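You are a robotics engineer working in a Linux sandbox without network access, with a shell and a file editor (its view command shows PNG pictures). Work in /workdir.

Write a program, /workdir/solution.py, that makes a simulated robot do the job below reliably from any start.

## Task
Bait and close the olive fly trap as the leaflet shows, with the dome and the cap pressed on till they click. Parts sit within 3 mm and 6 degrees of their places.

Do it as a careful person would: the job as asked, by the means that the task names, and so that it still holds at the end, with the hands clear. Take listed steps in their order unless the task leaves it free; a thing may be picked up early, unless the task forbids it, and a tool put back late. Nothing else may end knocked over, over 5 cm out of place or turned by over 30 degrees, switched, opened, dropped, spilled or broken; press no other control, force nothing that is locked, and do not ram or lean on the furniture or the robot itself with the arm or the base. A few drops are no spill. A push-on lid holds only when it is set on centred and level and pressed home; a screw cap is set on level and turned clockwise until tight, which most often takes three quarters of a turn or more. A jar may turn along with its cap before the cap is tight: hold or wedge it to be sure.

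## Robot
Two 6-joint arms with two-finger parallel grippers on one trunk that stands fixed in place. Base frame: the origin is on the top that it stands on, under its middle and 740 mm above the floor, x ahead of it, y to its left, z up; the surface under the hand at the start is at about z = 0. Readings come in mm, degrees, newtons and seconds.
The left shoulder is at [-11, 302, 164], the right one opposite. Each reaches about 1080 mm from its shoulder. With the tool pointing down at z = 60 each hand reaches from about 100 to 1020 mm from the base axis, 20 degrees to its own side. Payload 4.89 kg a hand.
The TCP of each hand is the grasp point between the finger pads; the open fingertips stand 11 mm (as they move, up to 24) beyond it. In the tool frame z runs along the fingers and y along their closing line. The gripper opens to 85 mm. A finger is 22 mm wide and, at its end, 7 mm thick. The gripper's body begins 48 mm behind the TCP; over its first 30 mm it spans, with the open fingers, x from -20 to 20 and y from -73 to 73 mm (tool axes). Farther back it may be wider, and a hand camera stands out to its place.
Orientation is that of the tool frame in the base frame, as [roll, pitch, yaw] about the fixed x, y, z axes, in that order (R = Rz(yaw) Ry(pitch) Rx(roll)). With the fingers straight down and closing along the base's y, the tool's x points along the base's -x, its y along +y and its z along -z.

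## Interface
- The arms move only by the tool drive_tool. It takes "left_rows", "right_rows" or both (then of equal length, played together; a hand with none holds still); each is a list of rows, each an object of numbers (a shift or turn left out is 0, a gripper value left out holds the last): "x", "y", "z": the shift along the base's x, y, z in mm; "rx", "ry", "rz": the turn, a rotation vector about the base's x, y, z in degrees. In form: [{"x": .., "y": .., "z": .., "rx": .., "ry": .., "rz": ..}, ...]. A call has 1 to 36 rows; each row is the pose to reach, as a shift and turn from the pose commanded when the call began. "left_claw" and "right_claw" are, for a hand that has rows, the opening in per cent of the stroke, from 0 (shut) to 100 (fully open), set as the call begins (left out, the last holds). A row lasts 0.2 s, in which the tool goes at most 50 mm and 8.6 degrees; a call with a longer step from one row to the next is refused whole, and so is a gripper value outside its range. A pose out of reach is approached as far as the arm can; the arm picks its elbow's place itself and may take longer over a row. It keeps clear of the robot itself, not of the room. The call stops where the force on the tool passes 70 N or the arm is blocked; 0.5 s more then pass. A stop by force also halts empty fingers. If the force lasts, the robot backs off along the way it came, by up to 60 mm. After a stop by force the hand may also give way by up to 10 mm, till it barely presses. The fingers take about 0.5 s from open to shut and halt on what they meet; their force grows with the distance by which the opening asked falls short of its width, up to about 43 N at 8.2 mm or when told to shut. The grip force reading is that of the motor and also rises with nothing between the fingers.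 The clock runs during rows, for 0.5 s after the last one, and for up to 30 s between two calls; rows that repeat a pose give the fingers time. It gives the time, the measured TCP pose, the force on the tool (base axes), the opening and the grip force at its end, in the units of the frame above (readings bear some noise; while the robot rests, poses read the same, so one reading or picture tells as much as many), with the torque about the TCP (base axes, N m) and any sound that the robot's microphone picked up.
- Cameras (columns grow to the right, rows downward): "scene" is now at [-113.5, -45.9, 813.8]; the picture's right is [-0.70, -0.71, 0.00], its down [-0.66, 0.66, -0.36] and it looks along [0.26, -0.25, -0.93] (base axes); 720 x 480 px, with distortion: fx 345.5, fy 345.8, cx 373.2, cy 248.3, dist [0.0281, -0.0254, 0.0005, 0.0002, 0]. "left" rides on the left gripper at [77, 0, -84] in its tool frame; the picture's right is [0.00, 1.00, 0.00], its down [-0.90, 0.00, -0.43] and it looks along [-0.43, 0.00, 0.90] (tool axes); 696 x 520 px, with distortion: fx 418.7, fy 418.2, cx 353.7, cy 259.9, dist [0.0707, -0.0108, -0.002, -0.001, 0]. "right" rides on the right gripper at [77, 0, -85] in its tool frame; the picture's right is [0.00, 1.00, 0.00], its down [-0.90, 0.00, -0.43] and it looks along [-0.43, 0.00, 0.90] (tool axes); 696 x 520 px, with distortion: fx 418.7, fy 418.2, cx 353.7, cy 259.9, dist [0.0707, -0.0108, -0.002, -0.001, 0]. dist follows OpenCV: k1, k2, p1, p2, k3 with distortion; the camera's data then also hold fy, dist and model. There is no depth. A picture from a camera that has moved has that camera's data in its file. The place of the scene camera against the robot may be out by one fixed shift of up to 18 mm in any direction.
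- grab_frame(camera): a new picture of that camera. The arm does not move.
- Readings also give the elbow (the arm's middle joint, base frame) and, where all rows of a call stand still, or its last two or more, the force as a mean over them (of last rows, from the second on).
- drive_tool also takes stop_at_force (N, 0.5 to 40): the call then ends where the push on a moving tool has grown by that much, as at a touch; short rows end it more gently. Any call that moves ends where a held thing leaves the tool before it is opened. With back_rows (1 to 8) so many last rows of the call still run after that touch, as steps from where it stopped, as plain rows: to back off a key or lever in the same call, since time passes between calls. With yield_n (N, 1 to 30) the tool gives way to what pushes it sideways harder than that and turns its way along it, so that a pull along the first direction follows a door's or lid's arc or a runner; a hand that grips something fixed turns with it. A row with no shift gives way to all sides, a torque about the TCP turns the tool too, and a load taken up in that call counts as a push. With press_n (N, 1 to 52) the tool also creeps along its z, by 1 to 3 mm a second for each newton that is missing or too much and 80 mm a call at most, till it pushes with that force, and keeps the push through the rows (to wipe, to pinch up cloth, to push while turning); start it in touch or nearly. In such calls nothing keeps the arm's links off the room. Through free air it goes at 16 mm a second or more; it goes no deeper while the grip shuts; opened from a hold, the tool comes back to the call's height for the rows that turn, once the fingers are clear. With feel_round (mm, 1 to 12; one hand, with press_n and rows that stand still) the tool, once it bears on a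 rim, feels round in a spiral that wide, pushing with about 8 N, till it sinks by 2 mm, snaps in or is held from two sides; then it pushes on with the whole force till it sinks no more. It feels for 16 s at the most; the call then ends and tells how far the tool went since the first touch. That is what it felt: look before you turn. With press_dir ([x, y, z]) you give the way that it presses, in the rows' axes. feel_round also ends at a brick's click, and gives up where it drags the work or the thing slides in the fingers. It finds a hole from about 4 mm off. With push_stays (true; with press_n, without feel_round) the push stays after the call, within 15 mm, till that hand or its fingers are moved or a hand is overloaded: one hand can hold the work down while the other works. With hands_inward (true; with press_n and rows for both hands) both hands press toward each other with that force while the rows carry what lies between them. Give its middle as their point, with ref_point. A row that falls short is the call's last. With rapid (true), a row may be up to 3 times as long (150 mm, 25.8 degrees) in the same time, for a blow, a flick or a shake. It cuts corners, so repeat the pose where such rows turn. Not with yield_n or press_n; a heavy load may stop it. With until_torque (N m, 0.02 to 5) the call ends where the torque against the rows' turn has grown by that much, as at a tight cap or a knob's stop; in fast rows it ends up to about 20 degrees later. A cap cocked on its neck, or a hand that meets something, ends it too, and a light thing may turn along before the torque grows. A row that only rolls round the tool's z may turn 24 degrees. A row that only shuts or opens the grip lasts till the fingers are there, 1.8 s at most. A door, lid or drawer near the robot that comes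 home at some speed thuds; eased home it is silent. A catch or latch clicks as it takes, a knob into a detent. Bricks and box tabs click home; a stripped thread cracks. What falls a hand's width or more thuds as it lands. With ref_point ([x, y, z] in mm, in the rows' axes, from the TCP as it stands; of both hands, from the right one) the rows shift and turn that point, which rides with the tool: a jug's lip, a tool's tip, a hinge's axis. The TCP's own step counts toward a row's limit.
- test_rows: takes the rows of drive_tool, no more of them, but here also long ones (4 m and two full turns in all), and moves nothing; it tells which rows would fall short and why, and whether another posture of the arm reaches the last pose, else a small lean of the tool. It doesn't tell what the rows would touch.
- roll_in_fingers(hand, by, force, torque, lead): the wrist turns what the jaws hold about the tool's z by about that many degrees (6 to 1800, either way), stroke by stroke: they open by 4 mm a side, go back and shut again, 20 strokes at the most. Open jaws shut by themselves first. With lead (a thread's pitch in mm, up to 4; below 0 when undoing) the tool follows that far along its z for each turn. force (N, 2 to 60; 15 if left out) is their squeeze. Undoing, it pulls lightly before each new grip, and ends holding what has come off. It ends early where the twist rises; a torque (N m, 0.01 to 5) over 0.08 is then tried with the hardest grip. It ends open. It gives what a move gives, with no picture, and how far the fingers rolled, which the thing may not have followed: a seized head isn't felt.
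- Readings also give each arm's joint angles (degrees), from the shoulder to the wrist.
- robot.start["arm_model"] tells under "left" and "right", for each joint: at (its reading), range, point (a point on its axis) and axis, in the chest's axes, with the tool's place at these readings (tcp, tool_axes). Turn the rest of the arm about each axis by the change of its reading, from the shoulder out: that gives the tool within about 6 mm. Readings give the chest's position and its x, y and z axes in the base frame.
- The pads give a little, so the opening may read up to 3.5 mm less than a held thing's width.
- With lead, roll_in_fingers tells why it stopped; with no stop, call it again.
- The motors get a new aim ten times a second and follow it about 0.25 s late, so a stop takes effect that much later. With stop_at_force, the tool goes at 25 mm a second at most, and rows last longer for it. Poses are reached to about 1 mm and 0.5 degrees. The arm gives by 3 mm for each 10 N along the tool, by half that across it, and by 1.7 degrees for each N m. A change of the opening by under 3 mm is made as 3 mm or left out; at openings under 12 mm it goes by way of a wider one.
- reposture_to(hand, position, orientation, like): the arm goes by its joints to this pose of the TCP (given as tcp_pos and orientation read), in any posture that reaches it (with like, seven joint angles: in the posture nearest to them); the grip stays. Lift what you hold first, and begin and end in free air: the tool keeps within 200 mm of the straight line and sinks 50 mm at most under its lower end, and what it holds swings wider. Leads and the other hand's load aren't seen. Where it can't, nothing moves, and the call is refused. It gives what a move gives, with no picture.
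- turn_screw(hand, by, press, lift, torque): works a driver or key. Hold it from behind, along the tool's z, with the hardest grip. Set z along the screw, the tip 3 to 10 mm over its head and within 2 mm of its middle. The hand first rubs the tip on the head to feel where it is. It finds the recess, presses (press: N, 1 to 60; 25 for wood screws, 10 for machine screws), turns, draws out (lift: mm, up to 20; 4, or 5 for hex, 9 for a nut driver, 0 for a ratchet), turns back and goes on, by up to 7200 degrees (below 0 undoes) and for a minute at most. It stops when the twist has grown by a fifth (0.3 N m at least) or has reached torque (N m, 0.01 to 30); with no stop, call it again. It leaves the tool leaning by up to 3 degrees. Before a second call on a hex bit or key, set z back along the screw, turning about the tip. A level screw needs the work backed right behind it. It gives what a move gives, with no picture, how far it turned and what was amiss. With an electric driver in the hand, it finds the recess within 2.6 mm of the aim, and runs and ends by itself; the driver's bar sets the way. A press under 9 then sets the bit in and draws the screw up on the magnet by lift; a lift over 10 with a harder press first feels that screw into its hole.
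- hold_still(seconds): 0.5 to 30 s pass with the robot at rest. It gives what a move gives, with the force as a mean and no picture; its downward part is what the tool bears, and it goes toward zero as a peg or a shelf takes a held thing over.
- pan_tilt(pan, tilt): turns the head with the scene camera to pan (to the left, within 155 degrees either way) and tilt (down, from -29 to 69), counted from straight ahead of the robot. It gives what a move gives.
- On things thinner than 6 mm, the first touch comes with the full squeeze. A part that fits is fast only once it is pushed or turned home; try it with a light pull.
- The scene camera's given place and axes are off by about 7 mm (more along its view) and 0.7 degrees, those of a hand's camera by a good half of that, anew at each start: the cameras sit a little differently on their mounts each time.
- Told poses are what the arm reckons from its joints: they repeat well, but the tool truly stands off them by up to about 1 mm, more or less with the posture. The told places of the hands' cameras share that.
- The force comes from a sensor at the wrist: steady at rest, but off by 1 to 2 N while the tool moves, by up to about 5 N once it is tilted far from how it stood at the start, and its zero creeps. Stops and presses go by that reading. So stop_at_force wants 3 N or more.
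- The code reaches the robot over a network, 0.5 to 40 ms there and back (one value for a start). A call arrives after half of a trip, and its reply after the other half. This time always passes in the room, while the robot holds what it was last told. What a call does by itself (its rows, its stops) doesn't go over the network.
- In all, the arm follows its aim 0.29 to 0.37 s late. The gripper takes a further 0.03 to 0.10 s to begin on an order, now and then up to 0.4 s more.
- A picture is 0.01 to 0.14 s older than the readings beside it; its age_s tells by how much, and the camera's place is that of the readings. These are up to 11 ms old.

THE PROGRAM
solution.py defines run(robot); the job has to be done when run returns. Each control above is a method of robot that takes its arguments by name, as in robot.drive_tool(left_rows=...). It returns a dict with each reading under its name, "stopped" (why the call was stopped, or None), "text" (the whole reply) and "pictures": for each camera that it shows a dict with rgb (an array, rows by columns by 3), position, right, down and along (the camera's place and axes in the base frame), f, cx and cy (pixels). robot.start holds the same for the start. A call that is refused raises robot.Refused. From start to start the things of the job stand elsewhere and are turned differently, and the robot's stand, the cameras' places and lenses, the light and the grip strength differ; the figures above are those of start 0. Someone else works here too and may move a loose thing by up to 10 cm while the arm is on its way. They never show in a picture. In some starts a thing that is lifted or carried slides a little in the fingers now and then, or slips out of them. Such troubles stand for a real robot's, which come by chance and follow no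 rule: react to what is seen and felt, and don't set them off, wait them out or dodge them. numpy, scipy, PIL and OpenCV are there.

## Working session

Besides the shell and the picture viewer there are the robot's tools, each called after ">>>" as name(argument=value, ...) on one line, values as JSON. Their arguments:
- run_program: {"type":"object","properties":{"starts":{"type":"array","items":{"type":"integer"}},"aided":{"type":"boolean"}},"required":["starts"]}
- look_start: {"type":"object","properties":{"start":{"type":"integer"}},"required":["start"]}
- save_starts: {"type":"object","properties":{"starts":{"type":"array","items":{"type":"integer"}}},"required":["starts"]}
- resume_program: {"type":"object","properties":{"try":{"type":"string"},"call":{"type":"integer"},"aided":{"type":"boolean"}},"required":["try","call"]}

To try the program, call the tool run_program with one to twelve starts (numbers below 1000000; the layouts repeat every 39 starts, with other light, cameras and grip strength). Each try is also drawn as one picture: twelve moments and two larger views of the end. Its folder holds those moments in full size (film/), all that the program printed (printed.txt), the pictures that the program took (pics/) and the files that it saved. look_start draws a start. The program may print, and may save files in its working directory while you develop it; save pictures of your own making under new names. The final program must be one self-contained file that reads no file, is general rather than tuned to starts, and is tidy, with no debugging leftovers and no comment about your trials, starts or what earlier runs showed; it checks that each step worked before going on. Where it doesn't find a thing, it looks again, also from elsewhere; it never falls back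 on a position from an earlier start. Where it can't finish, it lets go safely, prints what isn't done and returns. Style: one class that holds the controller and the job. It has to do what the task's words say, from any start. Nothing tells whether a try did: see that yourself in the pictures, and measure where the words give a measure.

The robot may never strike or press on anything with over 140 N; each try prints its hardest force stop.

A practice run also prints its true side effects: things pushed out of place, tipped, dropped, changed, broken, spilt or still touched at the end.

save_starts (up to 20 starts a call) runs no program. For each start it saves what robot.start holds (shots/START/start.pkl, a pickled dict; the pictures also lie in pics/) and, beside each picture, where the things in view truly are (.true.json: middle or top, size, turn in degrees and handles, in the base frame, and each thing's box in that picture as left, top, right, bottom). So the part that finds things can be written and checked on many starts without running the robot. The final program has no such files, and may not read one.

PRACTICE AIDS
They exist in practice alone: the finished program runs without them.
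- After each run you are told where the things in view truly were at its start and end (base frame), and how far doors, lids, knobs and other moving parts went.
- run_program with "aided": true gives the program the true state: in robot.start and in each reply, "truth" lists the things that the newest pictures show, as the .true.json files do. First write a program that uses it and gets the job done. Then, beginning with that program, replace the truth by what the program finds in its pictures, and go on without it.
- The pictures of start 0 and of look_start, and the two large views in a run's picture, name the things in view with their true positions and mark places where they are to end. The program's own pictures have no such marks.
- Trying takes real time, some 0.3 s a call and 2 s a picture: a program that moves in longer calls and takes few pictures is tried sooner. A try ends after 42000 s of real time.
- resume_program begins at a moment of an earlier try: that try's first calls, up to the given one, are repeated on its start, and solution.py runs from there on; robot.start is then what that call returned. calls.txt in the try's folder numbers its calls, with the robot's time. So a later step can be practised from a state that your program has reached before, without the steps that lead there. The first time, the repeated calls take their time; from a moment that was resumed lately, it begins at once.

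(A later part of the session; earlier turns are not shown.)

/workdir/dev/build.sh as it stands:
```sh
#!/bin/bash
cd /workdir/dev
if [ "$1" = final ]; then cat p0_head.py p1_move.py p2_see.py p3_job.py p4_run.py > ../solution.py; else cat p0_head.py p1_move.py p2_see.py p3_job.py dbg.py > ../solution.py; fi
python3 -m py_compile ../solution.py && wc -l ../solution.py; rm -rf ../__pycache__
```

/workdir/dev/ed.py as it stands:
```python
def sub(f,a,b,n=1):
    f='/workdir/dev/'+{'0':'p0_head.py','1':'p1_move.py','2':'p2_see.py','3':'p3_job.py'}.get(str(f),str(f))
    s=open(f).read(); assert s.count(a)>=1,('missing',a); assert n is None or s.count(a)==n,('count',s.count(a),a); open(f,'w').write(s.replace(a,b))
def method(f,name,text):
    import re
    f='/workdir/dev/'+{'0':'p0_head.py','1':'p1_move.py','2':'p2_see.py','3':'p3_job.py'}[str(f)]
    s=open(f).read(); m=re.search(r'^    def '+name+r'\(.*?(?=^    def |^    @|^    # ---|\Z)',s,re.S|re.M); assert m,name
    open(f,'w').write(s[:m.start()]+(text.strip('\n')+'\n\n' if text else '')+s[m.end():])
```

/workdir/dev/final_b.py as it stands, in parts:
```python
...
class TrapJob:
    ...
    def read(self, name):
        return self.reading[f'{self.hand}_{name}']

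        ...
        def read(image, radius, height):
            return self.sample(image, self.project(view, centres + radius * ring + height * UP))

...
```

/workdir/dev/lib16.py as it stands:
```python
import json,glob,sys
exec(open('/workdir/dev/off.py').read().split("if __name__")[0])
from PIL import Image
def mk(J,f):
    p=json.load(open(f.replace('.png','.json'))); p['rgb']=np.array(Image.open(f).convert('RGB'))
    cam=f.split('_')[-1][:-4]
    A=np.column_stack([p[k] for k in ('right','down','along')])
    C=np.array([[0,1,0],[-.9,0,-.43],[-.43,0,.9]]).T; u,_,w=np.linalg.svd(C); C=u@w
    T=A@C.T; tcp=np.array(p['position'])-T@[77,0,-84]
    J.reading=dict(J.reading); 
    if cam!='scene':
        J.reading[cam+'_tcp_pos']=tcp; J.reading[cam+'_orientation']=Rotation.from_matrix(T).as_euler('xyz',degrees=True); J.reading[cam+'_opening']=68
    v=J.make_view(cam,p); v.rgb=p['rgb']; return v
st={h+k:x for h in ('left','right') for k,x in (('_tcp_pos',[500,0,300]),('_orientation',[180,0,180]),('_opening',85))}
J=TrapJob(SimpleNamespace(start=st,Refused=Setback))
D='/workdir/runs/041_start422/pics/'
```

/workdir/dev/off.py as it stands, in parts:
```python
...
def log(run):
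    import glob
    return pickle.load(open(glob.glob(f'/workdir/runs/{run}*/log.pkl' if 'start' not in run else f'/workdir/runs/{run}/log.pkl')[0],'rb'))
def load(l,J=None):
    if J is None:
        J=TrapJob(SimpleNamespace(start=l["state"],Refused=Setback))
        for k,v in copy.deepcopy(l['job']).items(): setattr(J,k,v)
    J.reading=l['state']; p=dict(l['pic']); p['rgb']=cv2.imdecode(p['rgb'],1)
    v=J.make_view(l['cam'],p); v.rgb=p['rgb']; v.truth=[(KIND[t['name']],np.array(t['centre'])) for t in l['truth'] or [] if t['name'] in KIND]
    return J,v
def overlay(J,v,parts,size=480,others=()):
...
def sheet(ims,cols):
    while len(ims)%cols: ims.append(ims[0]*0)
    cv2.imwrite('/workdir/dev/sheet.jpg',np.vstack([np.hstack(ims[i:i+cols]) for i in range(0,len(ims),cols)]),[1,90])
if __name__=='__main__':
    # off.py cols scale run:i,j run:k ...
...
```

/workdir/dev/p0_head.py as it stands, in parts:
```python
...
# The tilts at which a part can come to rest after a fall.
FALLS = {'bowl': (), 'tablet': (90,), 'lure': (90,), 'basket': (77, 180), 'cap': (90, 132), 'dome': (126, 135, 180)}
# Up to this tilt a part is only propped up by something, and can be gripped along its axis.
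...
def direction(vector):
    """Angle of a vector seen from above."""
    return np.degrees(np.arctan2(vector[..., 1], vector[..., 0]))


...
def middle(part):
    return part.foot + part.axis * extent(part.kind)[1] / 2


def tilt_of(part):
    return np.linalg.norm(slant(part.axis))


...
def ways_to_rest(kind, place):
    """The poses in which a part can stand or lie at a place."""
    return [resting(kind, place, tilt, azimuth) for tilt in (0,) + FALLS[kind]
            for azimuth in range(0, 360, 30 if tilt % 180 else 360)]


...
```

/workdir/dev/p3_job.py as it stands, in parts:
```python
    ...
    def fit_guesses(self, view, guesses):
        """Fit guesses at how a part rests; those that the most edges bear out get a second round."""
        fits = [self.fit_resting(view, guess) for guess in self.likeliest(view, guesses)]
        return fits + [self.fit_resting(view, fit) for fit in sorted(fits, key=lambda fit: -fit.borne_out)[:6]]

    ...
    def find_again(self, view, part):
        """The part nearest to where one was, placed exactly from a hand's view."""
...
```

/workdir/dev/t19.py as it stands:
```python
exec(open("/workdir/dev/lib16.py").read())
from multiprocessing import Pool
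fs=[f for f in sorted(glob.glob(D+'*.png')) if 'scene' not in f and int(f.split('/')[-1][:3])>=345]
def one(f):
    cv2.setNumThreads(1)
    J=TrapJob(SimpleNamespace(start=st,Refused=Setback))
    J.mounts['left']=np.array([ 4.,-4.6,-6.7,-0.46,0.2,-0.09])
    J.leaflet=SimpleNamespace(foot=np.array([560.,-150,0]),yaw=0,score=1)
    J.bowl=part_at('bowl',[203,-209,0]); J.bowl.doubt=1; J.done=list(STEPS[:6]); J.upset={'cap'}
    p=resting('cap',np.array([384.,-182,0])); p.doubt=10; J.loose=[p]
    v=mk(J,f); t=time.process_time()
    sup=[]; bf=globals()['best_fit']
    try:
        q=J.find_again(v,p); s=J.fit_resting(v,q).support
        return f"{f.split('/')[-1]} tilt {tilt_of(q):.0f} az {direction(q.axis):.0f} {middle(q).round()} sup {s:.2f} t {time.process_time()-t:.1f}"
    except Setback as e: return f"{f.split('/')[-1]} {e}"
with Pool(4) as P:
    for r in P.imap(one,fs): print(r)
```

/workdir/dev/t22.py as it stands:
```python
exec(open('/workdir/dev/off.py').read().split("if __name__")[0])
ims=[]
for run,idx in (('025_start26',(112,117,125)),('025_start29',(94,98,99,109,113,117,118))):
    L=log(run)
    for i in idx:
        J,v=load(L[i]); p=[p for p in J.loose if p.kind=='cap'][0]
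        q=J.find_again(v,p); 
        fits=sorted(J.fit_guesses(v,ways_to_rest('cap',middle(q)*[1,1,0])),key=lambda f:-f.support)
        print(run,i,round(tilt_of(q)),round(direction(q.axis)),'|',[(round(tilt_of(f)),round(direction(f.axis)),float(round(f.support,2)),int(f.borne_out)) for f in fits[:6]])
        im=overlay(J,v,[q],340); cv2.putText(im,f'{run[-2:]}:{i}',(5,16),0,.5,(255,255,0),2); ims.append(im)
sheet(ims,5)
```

View /workdir/runs/042_start422/film.png

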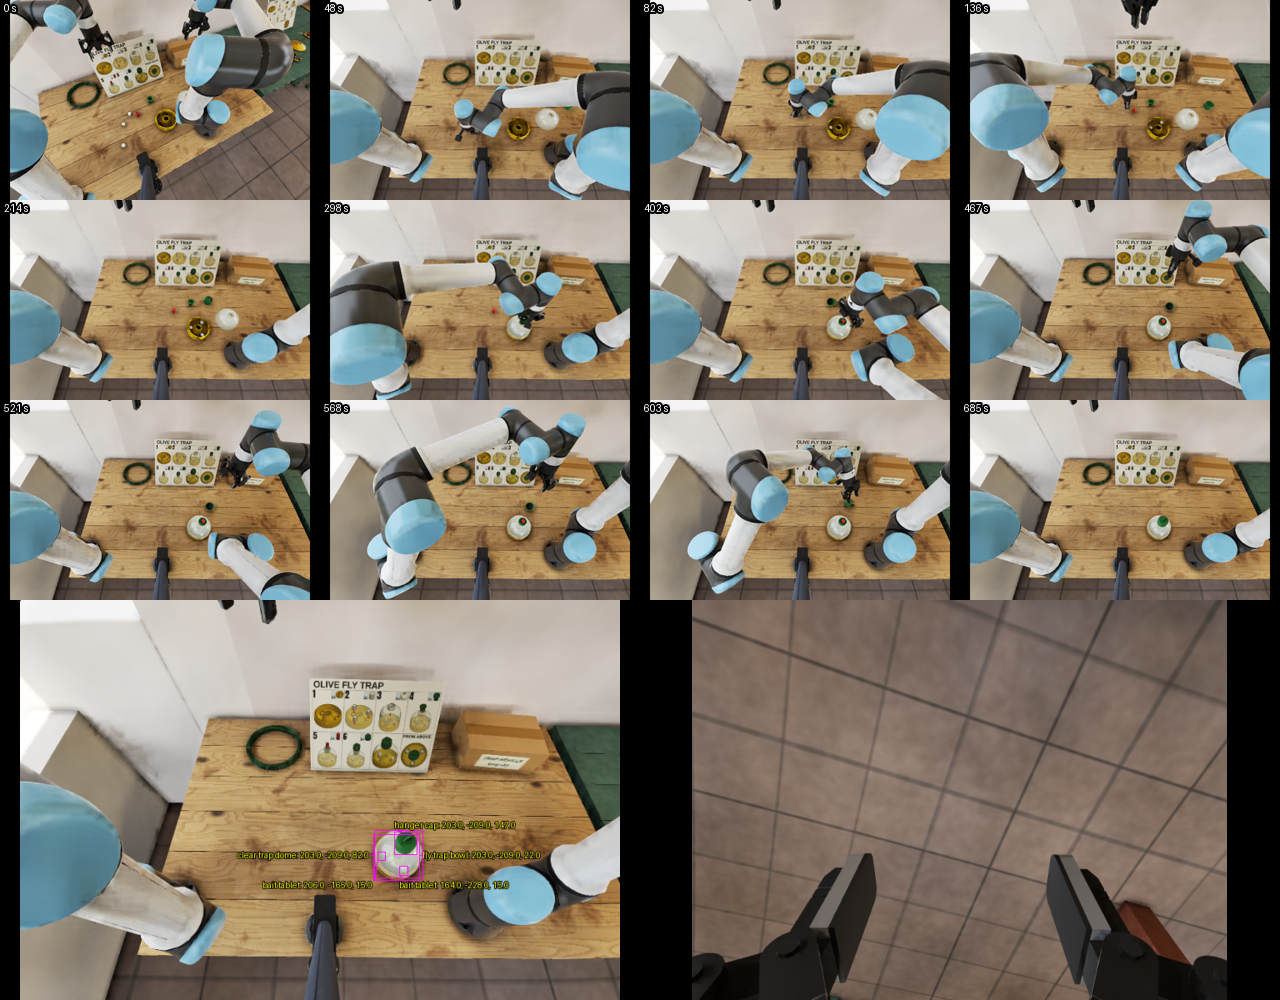

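```bash
cd /workdir; awk '/STAND_BACK right #63/{f=1} /BRING left cap left #127/{f=0} f' runs/042_start422/dbg.txt | grep -E "^LOOK|stock|^PICK|!! pick" | cut -c1-200 | sed -E 's/(bowl|tablet|basket|lure|dome)\[[^]]*\] ?//g'
cat > dev/t23.py <<'E'
exec(open('/workdir/dev/off.py').read().split("if __name__")[0])
ims=[]
L=log('042_start422')
for i,l in enumerate(L):
    n=int(l['tag'][1:])
    if l['cam']=='scene' or not 88<n<135: continue
    J,v=load(l); ps=[p for p in J.loose if p.kind=='cap']
    if not ps: continue
    p=ps[0]; before=(round(tilt_of(p)),round(direction(p.axis)))
    try: q=J.find_again(v,p)
    except Setback as e: print(i,e); continue
    fits=sorted(J.fit_guesses(v,ways_to_rest('cap',middle(q)*[1,1,0])),key=lambda f:-f.support)
    print(i,l['tag'],l['cam'],before,'->',round(tilt_of(q)),round(direction(q.axis)),middle(q).round(),'|',[(round(tilt_of(f)),round(direction(f.axis)),float(round(f.support,2)),int(f.borne_out)) for f in fits[:4]])
    im=overlay(J,v,[q],300); cv2.putText(im,f'{i} {l["cam"]}',(5,16),0,.5,(255,255,0),2); ims.append(im)
sheet(ims,5)
E
python3 dev/t23.py
```

```text
LOOK 15 right #66 cap[352,-310,22]
   stock bowl(204,-210)~1 cap(346,-300)~27
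LOOK 16 scene #68 cap[352,-310,22]
   stock bowl(204,-210)~1 cap(346,-300)~28
LOOK 17 scene #70 cap[352,-310,22]
   stock bowl(204,-210)~1 cap(346,-300)~29
LOOK 18 left #76 cap[352,-310,22]
   stock bowl(204,-210)~1 cap(349,-288)~22
LOOK 19 left #79 cap[352,-310,22]
LOOK 20 left #82 cap[352,-310,22]
LOOK 21 left #86 cap[352,-310,22]
LOOK 22 scene #88 cap[352,-310,22]
   stock bowl(203,-209)~1 cap(349,-288)~23
PICK right cap cap #90
LOOK 23 right #94 cap[352,-310,22]
   stock bowl(203,-209)~1 cap(348,-301)~15
 !! pick the cap does not rest as it seemed to
LOOK 24 right #97 cap[352,-310,22]
   stock bowl(203,-209)~1 cap(343,-292)~2
LOOK 25 scene #99 cap[352,-310,22]
   stock bowl(203,-209)~1 cap(343,-292)~3
LOOK 26 scene #101 cap[352,-310,22]
   stock bowl(203,-209)~1 cap(343,-292)~4
PICK right cap cap #101
LOOK 27 right #104 cap[352,-310,22]
   stock bowl(203,-209)~1 cap(343,-292)~5
LOOK 28 right #107 cap[352,-310,22]
   stock bowl(203,-209)~1 cap(343,-292)~2
 !! pick the cap does not rest as it seemed to
LOOK 29 right #110 cap[352,-310,22]
   stock bowl(203,-209)~1 cap(351,-312)~2
LOOK 30 scene #112 cap[352,-310,22]
   stock bowl(203,-209)~1 cap(351,-312)~3
LOOK 31 scene #114 cap[352,-310,22]
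   stock bowl(203,-209)~1 cap(351,-312)~4
PICK left cap cap #117
LOOK 32 left #120 cap[352,-310,22]
   stock bowl(203,-209)~1 cap(351,-312)~5
 !! pick the cap does not rest as it seemed to
LOOK 33 left #123 cap[352,-310,22]
   stock bowl(203,-209)~1 cap(343,-293)~2
LOOK 34 scene #125 cap[352,-310,22]
   stock bowl(203,-209)~1 cap(343,-293)~3
LOOK 35 scene #127 cap[352,-310,22]
   stock bowl(203,-209)~1 cap(343,-293)~4
23 #94 right (90, -90) -> 131 -63 [ 350. -306.   28.] | [(131, -63, 0.81, 125), (132, -64, 0.75, 113), (0, 0, 0.67, 52), (132, -88, 0.63, 98)]
24 #97 right (131, -63) -> 132 -64 [ 349. -306.   28.] | [(0, 0, 0.81, 63), (132, -64, 0.8, 123), (132, -64, 0.8, 122), (90, -62, 0.57, 87)]
27 #104 right (131, -63) -> 132 -63 [ 350. -305.   28.] | [(132, -63, 0.75, 117), (0, 0, 0.69, 54), (134, -63, 0.69, 104), (133, -77, 0.66, 102)]
28 #107 right (132, -63) -> 30 111 [ 347. -303.   29.] | [(133, -65, 0.67, 102), (135, -64, 0.63, 97), (135, -69, 0.63, 97), (133, 118, 0.55, 84)]
29 #110 right (30, 111) -> 132 -63 [ 350. -305.   28.] | [(132, -63, 0.83, 129), (0, 0, 0.82, 64), (134, -63, 0.8, 122), (133, -72, 0.79, 121)]
32 #120 left (30, 111) -> 135 -78 [ 346. -307.   28.] | [(133, -61, 0.91, 135), (133, -61, 0.9, 134), (134, -78, 0.9, 132), (134, -80, 0.88, 130)]
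33 #123 left (135, -78) -> 137 -67 [ 348. -305.   28.] | [(134, -63, 0.87, 131), (132, -61, 0.82, 127), (133, -77, 0.75, 116), (133, -47, 0.75, 116)]
36 #130 left (135, -78) -> 138 -66 [ 348. -305.   28.] | [(131, -63, 0.8, 124), (132, -64, 0.77, 117), (0, 0, 0.68, 56), (134, -46, 0.61, 92)]
37 #133 left (138, -66) -> 139 -64 [ 349. -305.   28.] | [(137, -63, 0.96, 143), (132, -62, 0.7, 105), (135, -85, 0.58, 87), (134, -35, 0.56, 84)]
```

View /workdir/dev/sheet.jpg

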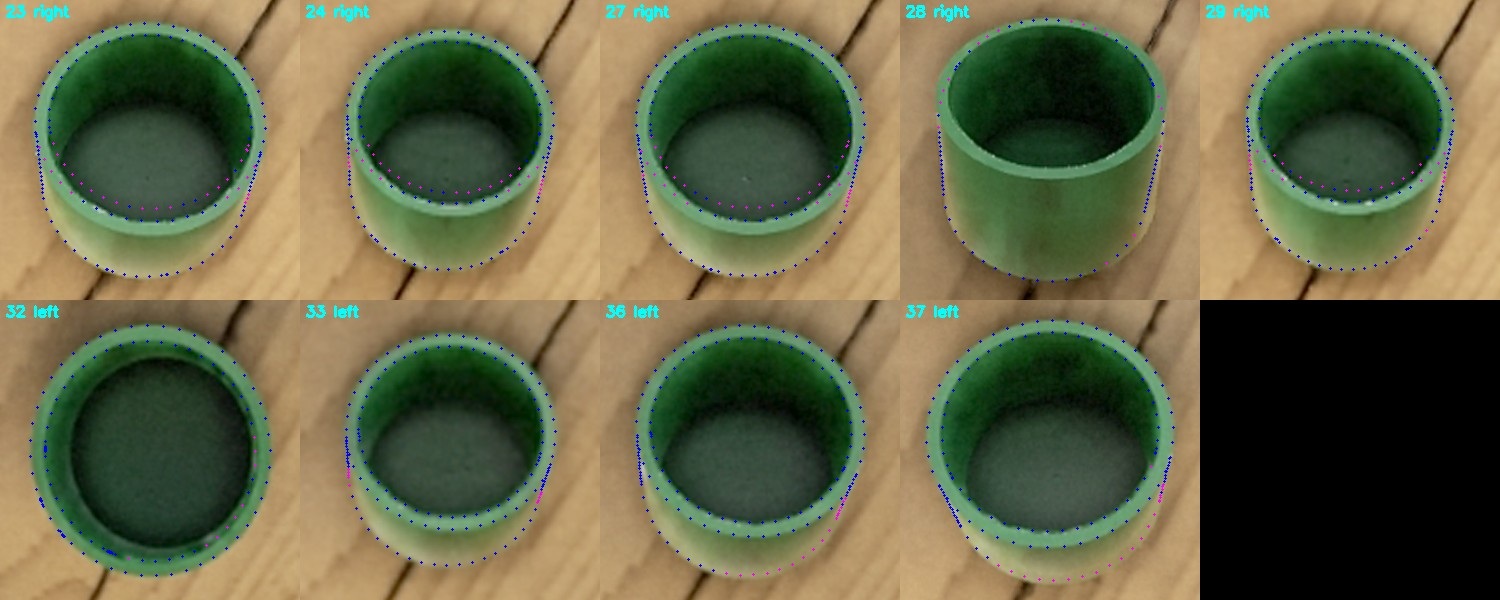

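```bash
cd /workdir; python3 - <<'E'
import sys; sys.path.insert(0,'dev')
from ed import *
sub(0,"""FALLS = {'bowl': (), 'tablet': (90,), 'lure': (90,), 'basket': (77, 180), 'cap': (90, 132), 'dome': (126, 135, 180)}""",
"""FALLS = {'bowl': (), 'tablet': (90,), 'lure': (90,), 'basket': (77, 180), 'cap': (90, 131, 139),
         'dome': (126, 135, 180)}""")
E
python3 dev/t22.py | cut -c1-120; echo; python3 dev/t19.py | awk '$3<125 || $3>137 || $(NF-2)<0.85'; echo; python3 dev/t23.py
```

```text
025_start26 112 138 -138 | [(139, -138, 0.88, 136), (138, -138, 0.87, 135), (137, -138, 0.79, 122), (138, -143, 0.65, 10
025_start26 117 138 -138 | [(138, -138, 0.9, 136), (138, -138, 0.89, 134), (138, -138, 0.87, 132), (138, -138, 0.85, 128
025_start26 125 90 -135 | [(90, -135, 0.85, 74), (90, -135, 0.85, 74), (90, -134, 0.85, 74), (90, -134, 0.84, 73), (90, 
025_start29 94 90 133 | [(90, 133, 0.87, 74), (90, 132, 0.85, 74), (90, 133, 0.85, 74), (90, 133, 0.85, 72), (89, -48, 0
025_start29 98 90 132 | [(90, 132, 0.86, 73), (90, 132, 0.85, 72), (90, 132, 0.85, 72), (90, 133, 0.84, 70), (89, -48, 0
025_start29 99 90 132 | [(90, 132, 0.89, 134), (90, 128, 0.51, 77), (93, -42, 0.51, 60), (134, 141, 0.49, 75), (133, 145
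025_start29 109 89 -112 | [(89, -112, 0.91, 75), (89, -112, 0.91, 75), (88, 68, 0.59, 89), (89, 68, 0.52, 79), (132, 84,
025_start29 113 90 71 | [(90, 71, 0.92, 140), (90, 70, 0.85, 130), (90, -111, 0.63, 85), (90, -111, 0.62, 84), (0, 0, 0.
025_start29 117 90 71 | [(90, 71, 0.88, 134), (90, 71, 0.86, 132), (140, 82, 0.56, 83), (91, -111, 0.56, 62), (140, 83, 
025_start29 118 89 71 | [(89, 71, 0.82, 124), (91, -109, 0.78, 64), (91, -109, 0.78, 64), (87, 70, 0.61, 92), (128, 39, 

648_right.png tilt 138 az -61 [ 388. -171.   27.] sup 0.75 t 4.4

23 #94 right (90, -90) -> 139 -64 [ 349. -305.   28.] | [(139, -63, 0.85, 127), (139, -64, 0.85, 127), (131, -64, 0.79, 123), (131, -64, 0.78, 121)]
24 #97 right (131, -63) -> 139 -66 [ 349. -306.   27.] | [(138, -64, 0.85, 132), (139, -64, 0.84, 130), (139, -66, 0.84, 130), (132, -64, 0.8, 123)]
27 #104 right (131, -63) -> 140 -64 [ 349. -305.   27.] | [(139, -64, 0.84, 125), (140, -64, 0.83, 124), (131, -63, 0.77, 119), (141, -72, 0.75, 112)]
28 #107 right (132, -63) -> 139 -65 [ 349. -305.   27.] | [(139, -65, 0.81, 124), (139, -65, 0.78, 120), (139, -64, 0.77, 118), (135, -64, 0.64, 98)]
29 #110 right (30, 111) -> 138 -64 [ 350. -305.   27.] | [(138, -64, 0.88, 137), (139, -67, 0.88, 136), (139, -64, 0.86, 134), (132, -63, 0.83, 129)]
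32 #120 left (30, 111) -> 132 -62 [ 350. -306.   29.] | [(132, -62, 0.94, 140), (140, -81, 0.93, 137), (134, -77, 0.93, 136), (140, -80, 0.92, 111)]
33 #123 left (135, -78) -> 137 -67 [ 348. -305.   28.] | [(139, -63, 0.93, 141), (140, -59, 0.87, 132), (140, -56, 0.87, 132), (141, -74, 0.86, 130)]
36 #130 left (135, -78) -> 138 -66 [ 348. -305.   28.] | [(139, -64, 0.87, 129), (139, -65, 0.85, 127), (131, -63, 0.79, 123), (131, -64, 0.79, 122)]
37 #133 left (138, -66) -> 139 -64 [ 349. -305.   28.] | [(137, -63, 0.94, 140), (139, -65, 0.85, 125), (140, -63, 0.82, 121), (131, -62, 0.69, 103)]
```

View /workdir/dev/sheet.jpg

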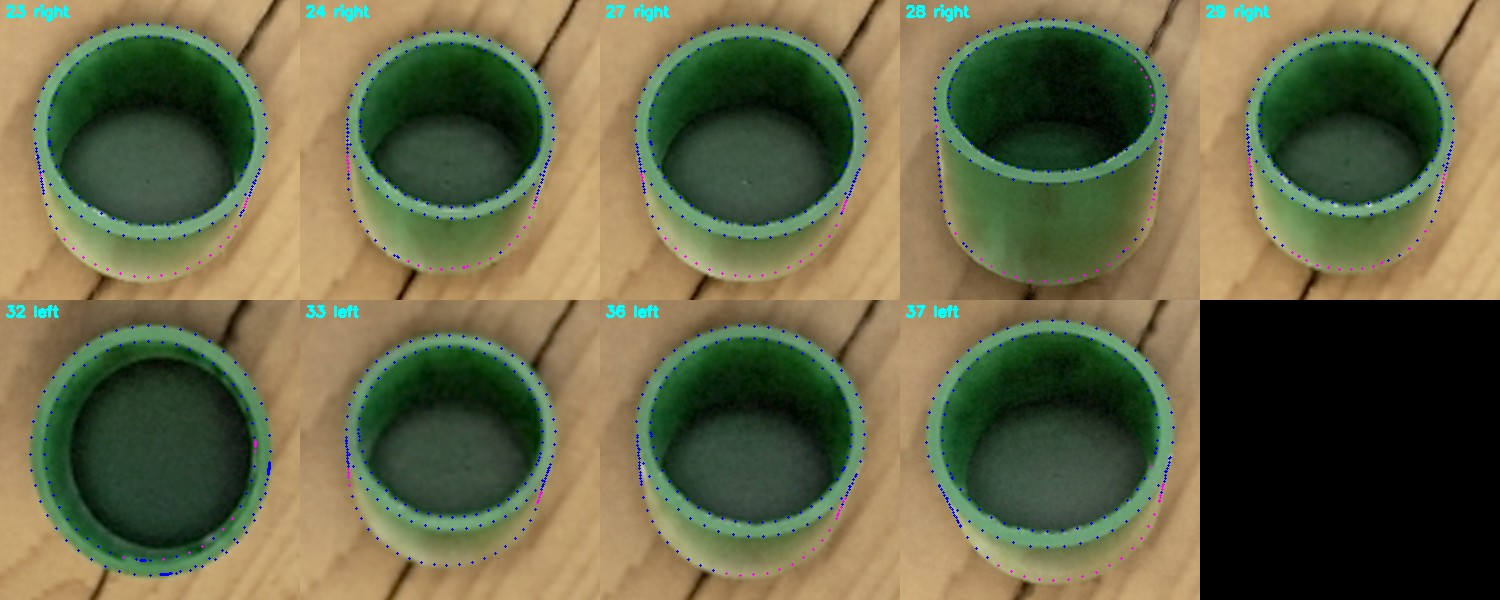

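```bash
cd /workdir; dev/build.sh final; cp solution.py dev/final_c.py; awk 'length>120' solution.py | wc -l; diff dev/final_b.py solution.py; grep -nE "open\(|pickle|truth|/workdir" solution.py
```

```text
1606 ../solution.py
0
55c55
<     'cap': [(22, 0), (26.3, 0), (26.1, 30), (24.1, 34.7), (0, 39), (0, 30), (22, 30)],
---
>     'cap': [(23.1, 0), (26.3, 0), (26.1, 30), (24.1, 34.7), (0, 39), (0, 30), (23.1, 30)],
71c71,72
< FALLS = {'bowl': (), 'tablet': (90,), 'lure': (90,), 'basket': (77, 180), 'cap': (90, 132), 'dome': (126, 135, 180)}
---
> FALLS = {'bowl': (), 'tablet': (90,), 'lure': (90,), 'basket': (77, 180), 'cap': (90, 131, 139),
>          'dome': (126, 135, 180)}
987c988,998
<         return self.refine([view], part, (lift, 5, 5, 15, tip), (4, 3, 2, 1), self.near(part), frame)
---
>         fit = self.refine([view], part, (lift, 5, 5, 15, tip), (4, 3, 2, 1), self.near(part), frame)
>         if part.kind == 'cap':
>             # From the side the cap's ends look alike, so bare wood where its loop should be counts against a fit.
>             crown = fit.foot + np.outer(LOOP_HEIGHT + LOOP_RADIUS + np.array([-1.5, 0, 1.5]), fit.axis)
>             fit.support -= 0.2 * self.sample(view.masks['wood'] * view.open, self.project(view, crown[None])).min()
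>         return fit
> 
>     def fit_guesses(self, view, guesses):
>         """Fit guesses at how a part rests; those that the most edges bear out get a second round."""
>         fits = [self.fit_resting(view, guess) for guess in self.likeliest(view, guesses)]
>         return fits + [self.fit_resting(view, fit) for fit in sorted(fits, key=lambda fit: -fit.borne_out)[:6]]
1021,1022c1032
<                 guesses = self.likeliest(view, ways_to_rest(part.kind, place))
<                 fit = best_fit([fit] + [self.fit_resting(view, guess) for guess in guesses])
---
>                 fit = best_fit([fit] + self.fit_guesses(view, ways_to_rest(part.kind, place)))
1024c1034
<                 fits = [self.fit_resting(view, guess) for guess in self.likeliest(view, ways_to_lean(part.kind, place))]
---
>                 fits = self.fit_guesses(view, ways_to_lean(part.kind, place))
```

>>> run_program(starts=[422,425,426,427,428,429,430,431,432,433,434,435], aided=false)

```text
start 422: the program ran to its end; ended at 368 s after 310 calls; force stops 0; side effects: none; picture: runs/043_start422/film.png
truly, at the start (base frame, mm): fly trap bowl middle [204.0, -210.0, 22.0], turned -65.0 degrees; bait tablet middle [297.0, 33.0, 11.0], turned -29.0 degrees; bait tablet middle [346.0, -25.0, 11.0], turned 146.0 degrees; bait tablet middle [178.0, 75.0, 11.0], turned -173.0 degrees; lure basket middle [379.0, -181.0, 19.0], turned -170.0 degrees; scent lure middle [319.0, -68.0, 22.0], turned -119.0 degrees; clear trap dome middle [268.0, -397.0, 48.0], turned -177.0 degrees; hanger cap middle [368.0, -563.0, 29.0], turned 13.0 degrees; leaflet middle [625.0, -150.0, 133.0], turned -90.0 degrees; taped carton of refills middle [630.0, -610.0, 55.0], turned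 -95.0 degrees; coil of garden wire middle [630.0, 200.0, 10.0], turned -90.0 degrees
truly, at the end (base frame, mm): fly trap bowl middle [204.0, -213.0, 22.0], turned -64.0 degrees; bait tablet middle [163.0, -232.0, 15.0], turned 89.0 degrees; bait tablet middle [207.0, -169.0, 15.0], turned -45.0 degrees; lure basket middle [204.0, -213.0, 118.0], turned -175.0 degrees; clear trap dome middle [204.0, -213.0, 82.0], turned -165.0 degrees; hanger cap middle [204.0, -213.0, 147.0], turned -4.0 degrees
The trap is baited and closed.

start 425: the program ran to its end; ended at 384 s after 330 calls; force stops 0; side effects: none; picture: runs/043_start425/film.png
truly, at the start (base frame, mm): fly trap bowl middle [222.0, -215.0, 22.0], turned -151.0 degrees; bait tablet middle [280.0, -75.0, 11.0], turned 43.0 degrees; bait tablet middle [354.0, -62.0, 11.0], turned -135.0 degrees; bait tablet middle [239.0, 48.0, 11.0], turned 2.0 degrees; lure basket middle [134.0, -105.0, 19.0], turned 44.0 degrees; scent lure middle [152.0, 24.0, 22.0], turned 138.0 degrees; clear trap dome middle [507.0, -394.0, 48.0], turned -158.0 degrees; hanger cap middle [409.0, -223.0, 29.0], turned -145.0 degrees; leaflet middle [477.0, 28.0, 133.0], turned -42.0 degrees; taped carton of refills middle [806.0, -269.0, 55.0], turned -50.0 degrees
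truly, at the end (base frame, mm): fly trap bowl middle [222.0, -215.0, 22.0], turned -150.0 degrees; bait tablet middle [200.0, -176.0, 15.0], turned 58.0 degrees; bait tablet middle [267.0, -215.0, 15.0], turned 120.0 degrees; bait tablet middle [200.0, -253.0, 15.0], turned -117.0 degrees; lure basket middle [223.0, -215.0, 118.0], turned 44.0 degrees; clear trap dome middle [222.0, -215.0, 82.0], turned 166.0 degrees; hanger cap middle [222.0, -215.0, 147.0], turned -150.0 degrees
Setback: the dome slipped out of the fingers.
Setback: the dome slipped out of the fingers.
Setback: the dome slipped out of the fingers.
The trap is baited and closed.

start 426: the program ran to its end; ended at 319 s after 277 calls; force stops 0; side effects: none; picture: runs/043_start426/film.png
truly, at the start (base frame, mm): fly trap bowl middle [295.0, -243.0, 22.0], turned -140.0 degrees; bait tablet middle [210.0, -6.0, 11.0], turned -38.0 degrees; bait tablet middle [129.0, -166.0, 11.0], turned 135.0 degrees; bait tablet middle [82.0, -116.0, 11.0], turned 111.0 degrees; lure basket middle [406.0, -66.0, 19.0], turned 101.0 degrees; clear trap dome middle [426.0, -356.0, 48.0], turned 52.0 degrees; hanger cap middle [466.0, -517.0, 29.0], turned 92.0 degrees; taped carton of refills middle [806.0, -269.0, 55.0], turned -50.0 degrees; leaflet middle [496.0, 88.0, 133.0], turned -45.0 degrees
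truly, at the end (base frame, mm): fly trap bowl middle [295.0, -244.0, 22.0], turned -139.0 degrees; bait tablet middle [338.0, -237.0, 15.0], turned -12.0 degrees; bait tablet middle [280.0, -286.0, 15.0], turned -95.0 degrees; bait tablet middle [267.0, -210.0, 15.0], turned -133.0 degrees; lure basket middle [296.0, -244.0, 118.0], turned 113.0 degrees; scent lure middle [296.0, -245.0, 125.0], turned -63.0 degrees; clear trap dome middle [295.0, -244.0, 82.0], turned 63.0 degrees; hanger cap middle [295.0, -244.0, 147.0], turned 101.0 degrees
The trap is baited and closed.

start 427: the program ran to its end; ended at 283 s after 251 calls; force stops 0; side effects: none; picture: runs/043_start427/film.png
truly, at the start (base frame, mm): fly trap bowl middle [140.0, 43.0, 22.0], turned -5.0 degrees; bait tablet middle [232.0, 175.0, 11.0], turned -68.0 degrees; bait tablet middle [100.0, 154.0, 11.0], turned 5.0 degrees; bait tablet middle [365.0, 170.0, 11.0], turned -55.0 degrees; lure basket middle [311.0, 235.0, 19.0], turned -113.0 degrees; scent lure middle [316.0, -85.0, 22.0], turned -147.0 degrees; clear trap dome middle [466.0, -111.0, 48.0], turned -15.0 degrees; hanger cap middle [325.0, -333.0, 29.0], turned 43.0 degrees; leaflet middle [664.0, 37.0, 133.0], turned -91.0 degrees; coil of garden wire middle [630.0, 400.0, 10.0], turned -90.0 degrees; taped carton of refills middle [630.0, -410.0, 55.0], turned -95.0 degrees
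truly, at the end (base frame, mm): fly trap bowl middle [140.0, 45.0, 22.0], turned -4.0 degrees; bait tablet middle [180.0, 64.0, 15.0], turned 153.0 degrees; bait tablet middle [104.0, 70.0, 15.0], turned -119.0 degrees; bait tablet middle [136.0, 2.0, 15.0], turned -155.0 degrees; lure basket middle [141.0, 46.0, 118.0], turned -117.0 degrees; scent lure middle [140.0, 46.0, 125.0], turned -152.0 degrees; clear trap dome middle [140.0, 45.0, 82.0], turned 11.0 degrees; hanger cap middle [140.0, 45.0, 147.0], turned 56.0 degrees; taped carton of refills middle [630.0, -410.0, 55.0], turned -95.0 degrees
The trap is baited and closed.

start 428: the program ran to its end; ended at 420 s after 350 calls; force stops 0; side effects: none; picture: runs/043_start428/film.png
truly, at the start (base frame, mm): fly trap bowl middle [208.0, -245.0, 22.0], turned -12.0 degrees; bait tablet middle [234.0, -401.0, 11.0], turned -127.0 degrees; bait tablet middle [316.0, -21.0, 11.0], turned -98.0 degrees; bait tablet middle [140.0, -116.0, 11.0], turned 40.0 degrees; lure basket middle [137.0, -38.0, 19.0], turned 140.0 degrees; scent lure middle [318.0, -449.0, 22.0], turned -169.0 degrees; clear trap dome middle [406.0, -283.0, 48.0], turned 179.0 degrees; hanger cap middle [255.0, -519.0, 29.0], turned 175.0 degrees; leaflet middle [657.0, -205.0, 133.0], turned -88.0 degrees; coil of garden wire middle [630.0, 200.0, 10.0], turned -90.0 degrees
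truly, at the end (base frame, mm): fly trap bowl middle [209.0, -244.0, 22.0], turned -12.0 degrees; bait tablet middle [176.0, -215.0, 15.0], turned 39.0 degrees; bait tablet middle [200.0, -287.0, 15.0], turned -137.0 degrees; bait tablet middle [251.0, -231.0, 15.0], turned -2.0 degrees; lure basket middle [209.0, -244.0, 118.0], turned 143.0 degrees; clear trap dome middle [209.0, -244.0, 82.0], turned -178.0 degrees; hanger cap middle [209.0, -244.0, 147.0], turned 168.0 degrees
The trap is baited and closed.

start 429: the program ran to its end; ended at 336 s after 301 calls; force stops 0; side effects: none; picture: runs/043_start429/film.png
truly, at the start (base frame, mm): fly trap bowl middle [334.0, -50.0, 22.0], turned 142.0 degrees; bait tablet middle [253.0, -178.0, 11.0], turned 36.0 degrees; bait tablet middle [143.0, -243.0, 11.0], turned 36.0 degrees; bait tablet middle [176.0, -306.0, 11.0], turned 170.0 degrees; lure basket middle [182.0, 41.0, 19.0], turned 4.0 degrees; scent lure middle [409.0, -154.0, 22.0], turned -167.0 degrees; clear trap dome middle [278.0, -382.0, 48.0], turned 21.0 degrees; hanger cap middle [320.0, -224.0, 29.0], turned -138.0 degrees; taped carton of refills middle [806.0, -269.0, 55.0], turned -50.0 degrees; leaflet middle [488.0, 72.0, 133.0], turned -45.0 degrees
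truly, at the end (base frame, mm): fly trap bowl middle [335.0, -51.0, 22.0], turned 142.0 degrees; bait tablet middle [363.0, -16.0, 15.0], turned -17.0 degrees; bait tablet middle [352.0, -92.0, 15.0], turned -49.0 degrees; bait tablet middle [291.0, -44.0, 15.0], turned 88.0 degrees; lure basket middle [335.0, -51.0, 118.0], turned 11.0 degrees; clear trap dome middle [335.0, -51.0, 82.0], turned 43.0 degrees; hanger cap middle [335.0, -51.0, 147.0], turned -99.0 degrees
Setback: the tablet slipped out of the fingers.
The trap is baited and closed.

start 430: the program ran to its end; ended at 352 s after 306 calls; force stops 0; side effects: none; picture: runs/043_start430/film.png
truly, at the start (base frame, mm): fly trap bowl middle [272.0, -279.0, 22.0], turned -80.0 degrees; bait tablet middle [341.0, -85.0, 11.0], turned 168.0 degrees; bait tablet middle [118.0, -126.0, 11.0], turned 131.0 degrees; bait tablet middle [141.0, -169.0, 11.0], turned 11.0 degrees; lure basket middle [186.0, -43.0, 19.0], turned 110.0 degrees; scent lure middle [363.0, -194.0, 22.0], turned 5.0 degrees; clear trap dome middle [500.0, -229.0, 48.0], turned -73.0 degrees; hanger cap middle [435.0, -409.0, 29.0], turned -172.0 degrees; leaflet middle [542.0, 41.0, 133.0], turned -46.0 degrees; taped carton of refills middle [806.0, -269.0, 55.0], turned -50.0 degrees
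truly, at the end (base frame, mm): fly trap bowl middle [273.0, -279.0, 22.0], turned -80.0 degrees; bait tablet middle [229.0, -288.0, 15.0], turned 103.0 degrees; bait tablet middle [288.0, -238.0, 15.0], turned 96.0 degrees; bait tablet middle [301.0, -312.0, 15.0], turned -98.0 degrees; lure basket middle [272.0, -280.0, 118.0], turned 104.0 degrees; clear trap dome middle [273.0, -279.0, 82.0], turned -93.0 degrees; hanger cap middle [273.0, -279.0, 147.0], turned -141.0 degrees
The trap is baited and closed.

start 431: the program ran to its end; ended at 419 s after 369 calls; force stops 0; side effects: none; picture: runs/043_start431/film.png
truly, at the start (base frame, mm): fly trap bowl middle [436.0, -255.0, 22.0], turned -85.0 degrees; bait tablet middle [399.0, -80.0, 11.0], turned 108.0 degrees; bait tablet middle [304.0, 67.0, 11.0], turned 32.0 degrees; bait tablet middle [438.0, -130.0, 11.0], turned -176.0 degrees; lure basket middle [254.0, -67.0, 19.0], turned 109.0 degrees; scent lure middle [348.0, -41.0, 22.0], turned 30.0 degrees; clear trap dome middle [248.0, -240.0, 48.0], turned 118.0 degrees; taped carton of refills middle [630.0, -610.0, 55.0], turned -95.0 degrees; leaflet middle [645.0, -203.0, 133.0], turned -90.0 degrees
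truly, at the end (base frame, mm): fly trap bowl middle [428.0, -252.0, 22.0], turned -86.0 degrees; bait tablet middle [452.0, -288.0, 15.0], turned 48.0 degrees; bait tablet middle [383.0, -255.0, 15.0], turned -102.0 degrees; bait tablet middle [448.0, -213.0, 15.0], turned -175.0 degrees; lure basket middle [428.0, -253.0, 118.0], turned 95.0 degrees; clear trap dome middle [428.0, -252.0, 82.0], turned 18.0 degrees; hanger cap middle [428.0, -252.0, 147.0], turned 151.0 degrees
Setback: the tablet did not go home.
Setback: the basket slipped out of the fingers.
Setback: the basket does not rest as it seemed to.
The trap is baited and closed.

start 432: the program ran to its end; ended at 392 s after 328 calls; force stops 0; side effects: none; picture: runs/043_start432/film.png
truly, at the start (base frame, mm): fly trap bowl middle [153.0, 30.0, 22.0], turned -101.0 degrees; bait tablet middle [359.0, 160.0, 11.0], turned -39.0 degrees; bait tablet middle [308.0, 60.0, 11.0], turned 122.0 degrees; bait tablet middle [368.0, 291.0, 11.0], turned -122.0 degrees; lure basket middle [318.0, 232.0, 19.0], turned 44.0 degrees; scent lure middle [340.0, -74.0, 22.0], turned 109.0 degrees; clear trap dome middle [143.0, -185.0, 48.0], turned 105.0 degrees; hanger cap middle [380.0, -291.0, 29.0], turned -53.0 degrees; leaflet middle [656.0, -23.0, 133.0], turned -91.0 degrees; coil of garden wire middle [630.0, 400.0, 10.0], turned -90.0 degrees; taped carton of refills middle [630.0, -410.0, 55.0], turned -95.0 degrees
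truly, at the end (base frame, mm): fly trap bowl middle [152.0, 29.0, 22.0], turned -101.0 degrees; bait tablet middle [166.0, -13.0, 15.0], turned -145.0 degrees; bait tablet middle [181.0, 61.0, 15.0], turned -10.0 degrees; bait tablet middle [109.0, 37.0, 15.0], turned 125.0 degrees; lure basket middle [153.0, 29.0, 118.0], turned -11.0 degrees; scent lure middle [153.0, 29.0, 125.0], turned 114.0 degrees; clear trap dome middle [152.0, 29.0, 82.0], turned 95.0 degrees; hanger cap middle [152.0, 29.0, 147.0], turned -41.0 degrees; taped carton of refills middle [630.0, -410.0, 55.0], turned -95.0 degrees
Setback: the basket slipped out of the fingers.
The trap is baited and closed.

start 433: the program ran to its end; ended at 331 s after 280 calls; force stops 0; side effects: none; picture: runs/043_start433/film.png
truly, at the start (base frame, mm): fly trap bowl middle [242.0, -217.0, 22.0], turned -54.0 degrees; bait tablet middle [102.0, -177.0, 11.0], turned -143.0 degrees; bait tablet middle [5.0, -121.0, 11.0], turned -37.0 degrees; bait tablet middle [260.0, 60.0, 11.0], turned 95.0 degrees; lure basket middle [248.0, -12.0, 19.0], turned -153.0 degrees; scent lure middle [383.0, -324.0, 22.0], turned 16.0 degrees; clear trap dome middle [419.0, -130.0, 48.0], turned -3.0 degrees; hanger cap middle [440.0, -444.0, 29.0], turned -165.0 degrees; leaflet middle [536.0, 42.0, 133.0], turned -45.0 degrees
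truly, at the end (base frame, mm): fly trap bowl middle [243.0, -217.0, 22.0], turned -54.0 degrees; bait tablet middle [207.0, -243.0, 15.0], turned 89.0 degrees; bait tablet middle [283.0, -235.0, 15.0], turned -151.0 degrees; bait tablet middle [238.0, -173.0, 15.0], turned 87.0 degrees; lure basket middle [243.0, -218.0, 118.0], turned 154.0 degrees; scent lure middle [242.0, -217.0, 125.0], turned 8.0 degrees; clear trap dome middle [243.0, -217.0, 82.0], turned -12.0 degrees; hanger cap middle [243.0, -217.0, 147.0], turned -52.0 degrees
The trap is baited and closed.

start 434: the program ran to its end; ended at 399 s after 344 calls; force stops 0; side effects: none; picture: runs/043_start434/film.png
truly, at the start (base frame, mm): fly trap bowl middle [243.0, 108.0, 22.0], turned 177.0 degrees; bait tablet middle [247.0, -18.0, 11.0], turned 135.0 degrees; bait tablet middle [224.0, -188.0, 11.0], turned 81.0 degrees; bait tablet middle [322.0, -215.0, 11.0], turned -56.0 degrees; lure basket middle [376.0, -177.0, 19.0], turned 1.0 degrees; clear trap dome middle [344.0, -473.0, 48.0], turned -90.0 degrees; hanger cap middle [443.0, -328.0, 29.0], turned 17.0 degrees; leaflet middle [658.0, -194.0, 133.0], turned -88.0 degrees; taped carton of refills middle [630.0, -610.0, 55.0], turned -95.0 degrees; coil of garden wire middle [630.0, 200.0, 10.0], turned -90.0 degrees
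truly, at the end (base frame, mm): fly trap bowl middle [244.0, 109.0, 22.0], turned 177.0 degrees; bait tablet middle [246.0, 152.0, 15.0], turned 163.0 degrees; bait tablet middle [205.0, 88.0, 15.0], turned 171.0 degrees; bait tablet middle [282.0, 85.0, 15.0], turned -94.0 degrees; lure basket middle [245.0, 108.0, 118.0], turned -2.0 degrees; clear trap dome middle [244.0, 109.0, 82.0], turned -93.0 degrees; hanger cap middle [244.0, 109.0, 147.0], turned 57.0 degrees
Setback: the tablet slipped out of the fingers.
Setback: the tablet slipped out of the fingers.
The trap is baited and closed.

start 435: the program ran to its end; ended at 328 s after 281 calls; force stops 0; side effects: none; picture: runs/043_start435/film.png
truly, at the start (base frame, mm): fly trap bowl middle [190.0, 85.0, 22.0], turned -95.0 degrees; bait tablet middle [273.0, 199.0, 11.0], turned -52.0 degrees; bait tablet middle [326.0, 225.0, 11.0], turned 92.0 degrees; bait tablet middle [78.0, 108.0, 11.0], turned 15.0 degrees; lure basket middle [299.0, 314.0, 19.0], turned 75.0 degrees; scent lure middle [196.0, -53.0, 22.0], turned 112.0 degrees; clear trap dome middle [139.0, -160.0, 48.0], turned -10.0 degrees; hanger cap middle [293.0, -214.0, 29.0], turned 100.0 degrees; leaflet middle [628.0, 122.0, 133.0], turned -84.0 degrees; coil of garden wire middle [630.0, 500.0, 10.0], turned -90.0 degrees
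truly, at the end (base frame, mm): fly trap bowl middle [191.0, 84.0, 22.0], turned -95.0 degrees; bait tablet middle [216.0, 120.0, 15.0], turned -73.0 degrees; bait tablet middle [210.0, 43.0, 15.0], turned -19.0 degrees; bait tablet middle [148.0, 87.0, 15.0], turned -125.0 degrees; lure basket middle [191.0, 83.0, 118.0], turned 174.0 degrees; clear trap dome middle [191.0, 84.0, 82.0], turned -16.0 degrees; hanger cap middle [191.0, 84.0, 147.0], turned 86.0 degrees
The trap is baited and closed.
```

```bash
cd /workdir; cat > dev/lurechk.py <<'E'
import glob,sys,numpy as np,cv2
ims=[]
for d in sorted(glob.glob(f'/workdir/runs/{sys.argv[1]}_start*')):
    fs=sorted(glob.glob(d+'/pics/*.png'),key=lambda f:int(f.split('/')[-1].split('_')[0]))
    for f in fs[::-1]:
        if 'scene' in f: continue
        im=cv2.imread(f); b,g,r=im.astype(float).transpose(2,0,1); m=(r>2.6*g)&(r>70)&(r>2.2*b)
        if m.sum()>2500: break
    im=cv2.resize(im,(400,299)); cv2.putText(im,d[-3:]+' '+f.split('/')[-1],(5,18),0,.55,(255,255,0),2); ims.append(im)
cv2.imwrite('/workdir/dev/sheet.jpg',np.vstack([np.hstack(ims[i:i+4]) for i in range(0,12,4)]))
E
python3 dev/lurechk.py 043; cmp solution.py runs/043_start435/solution.py && echo same
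```

```text
same
```

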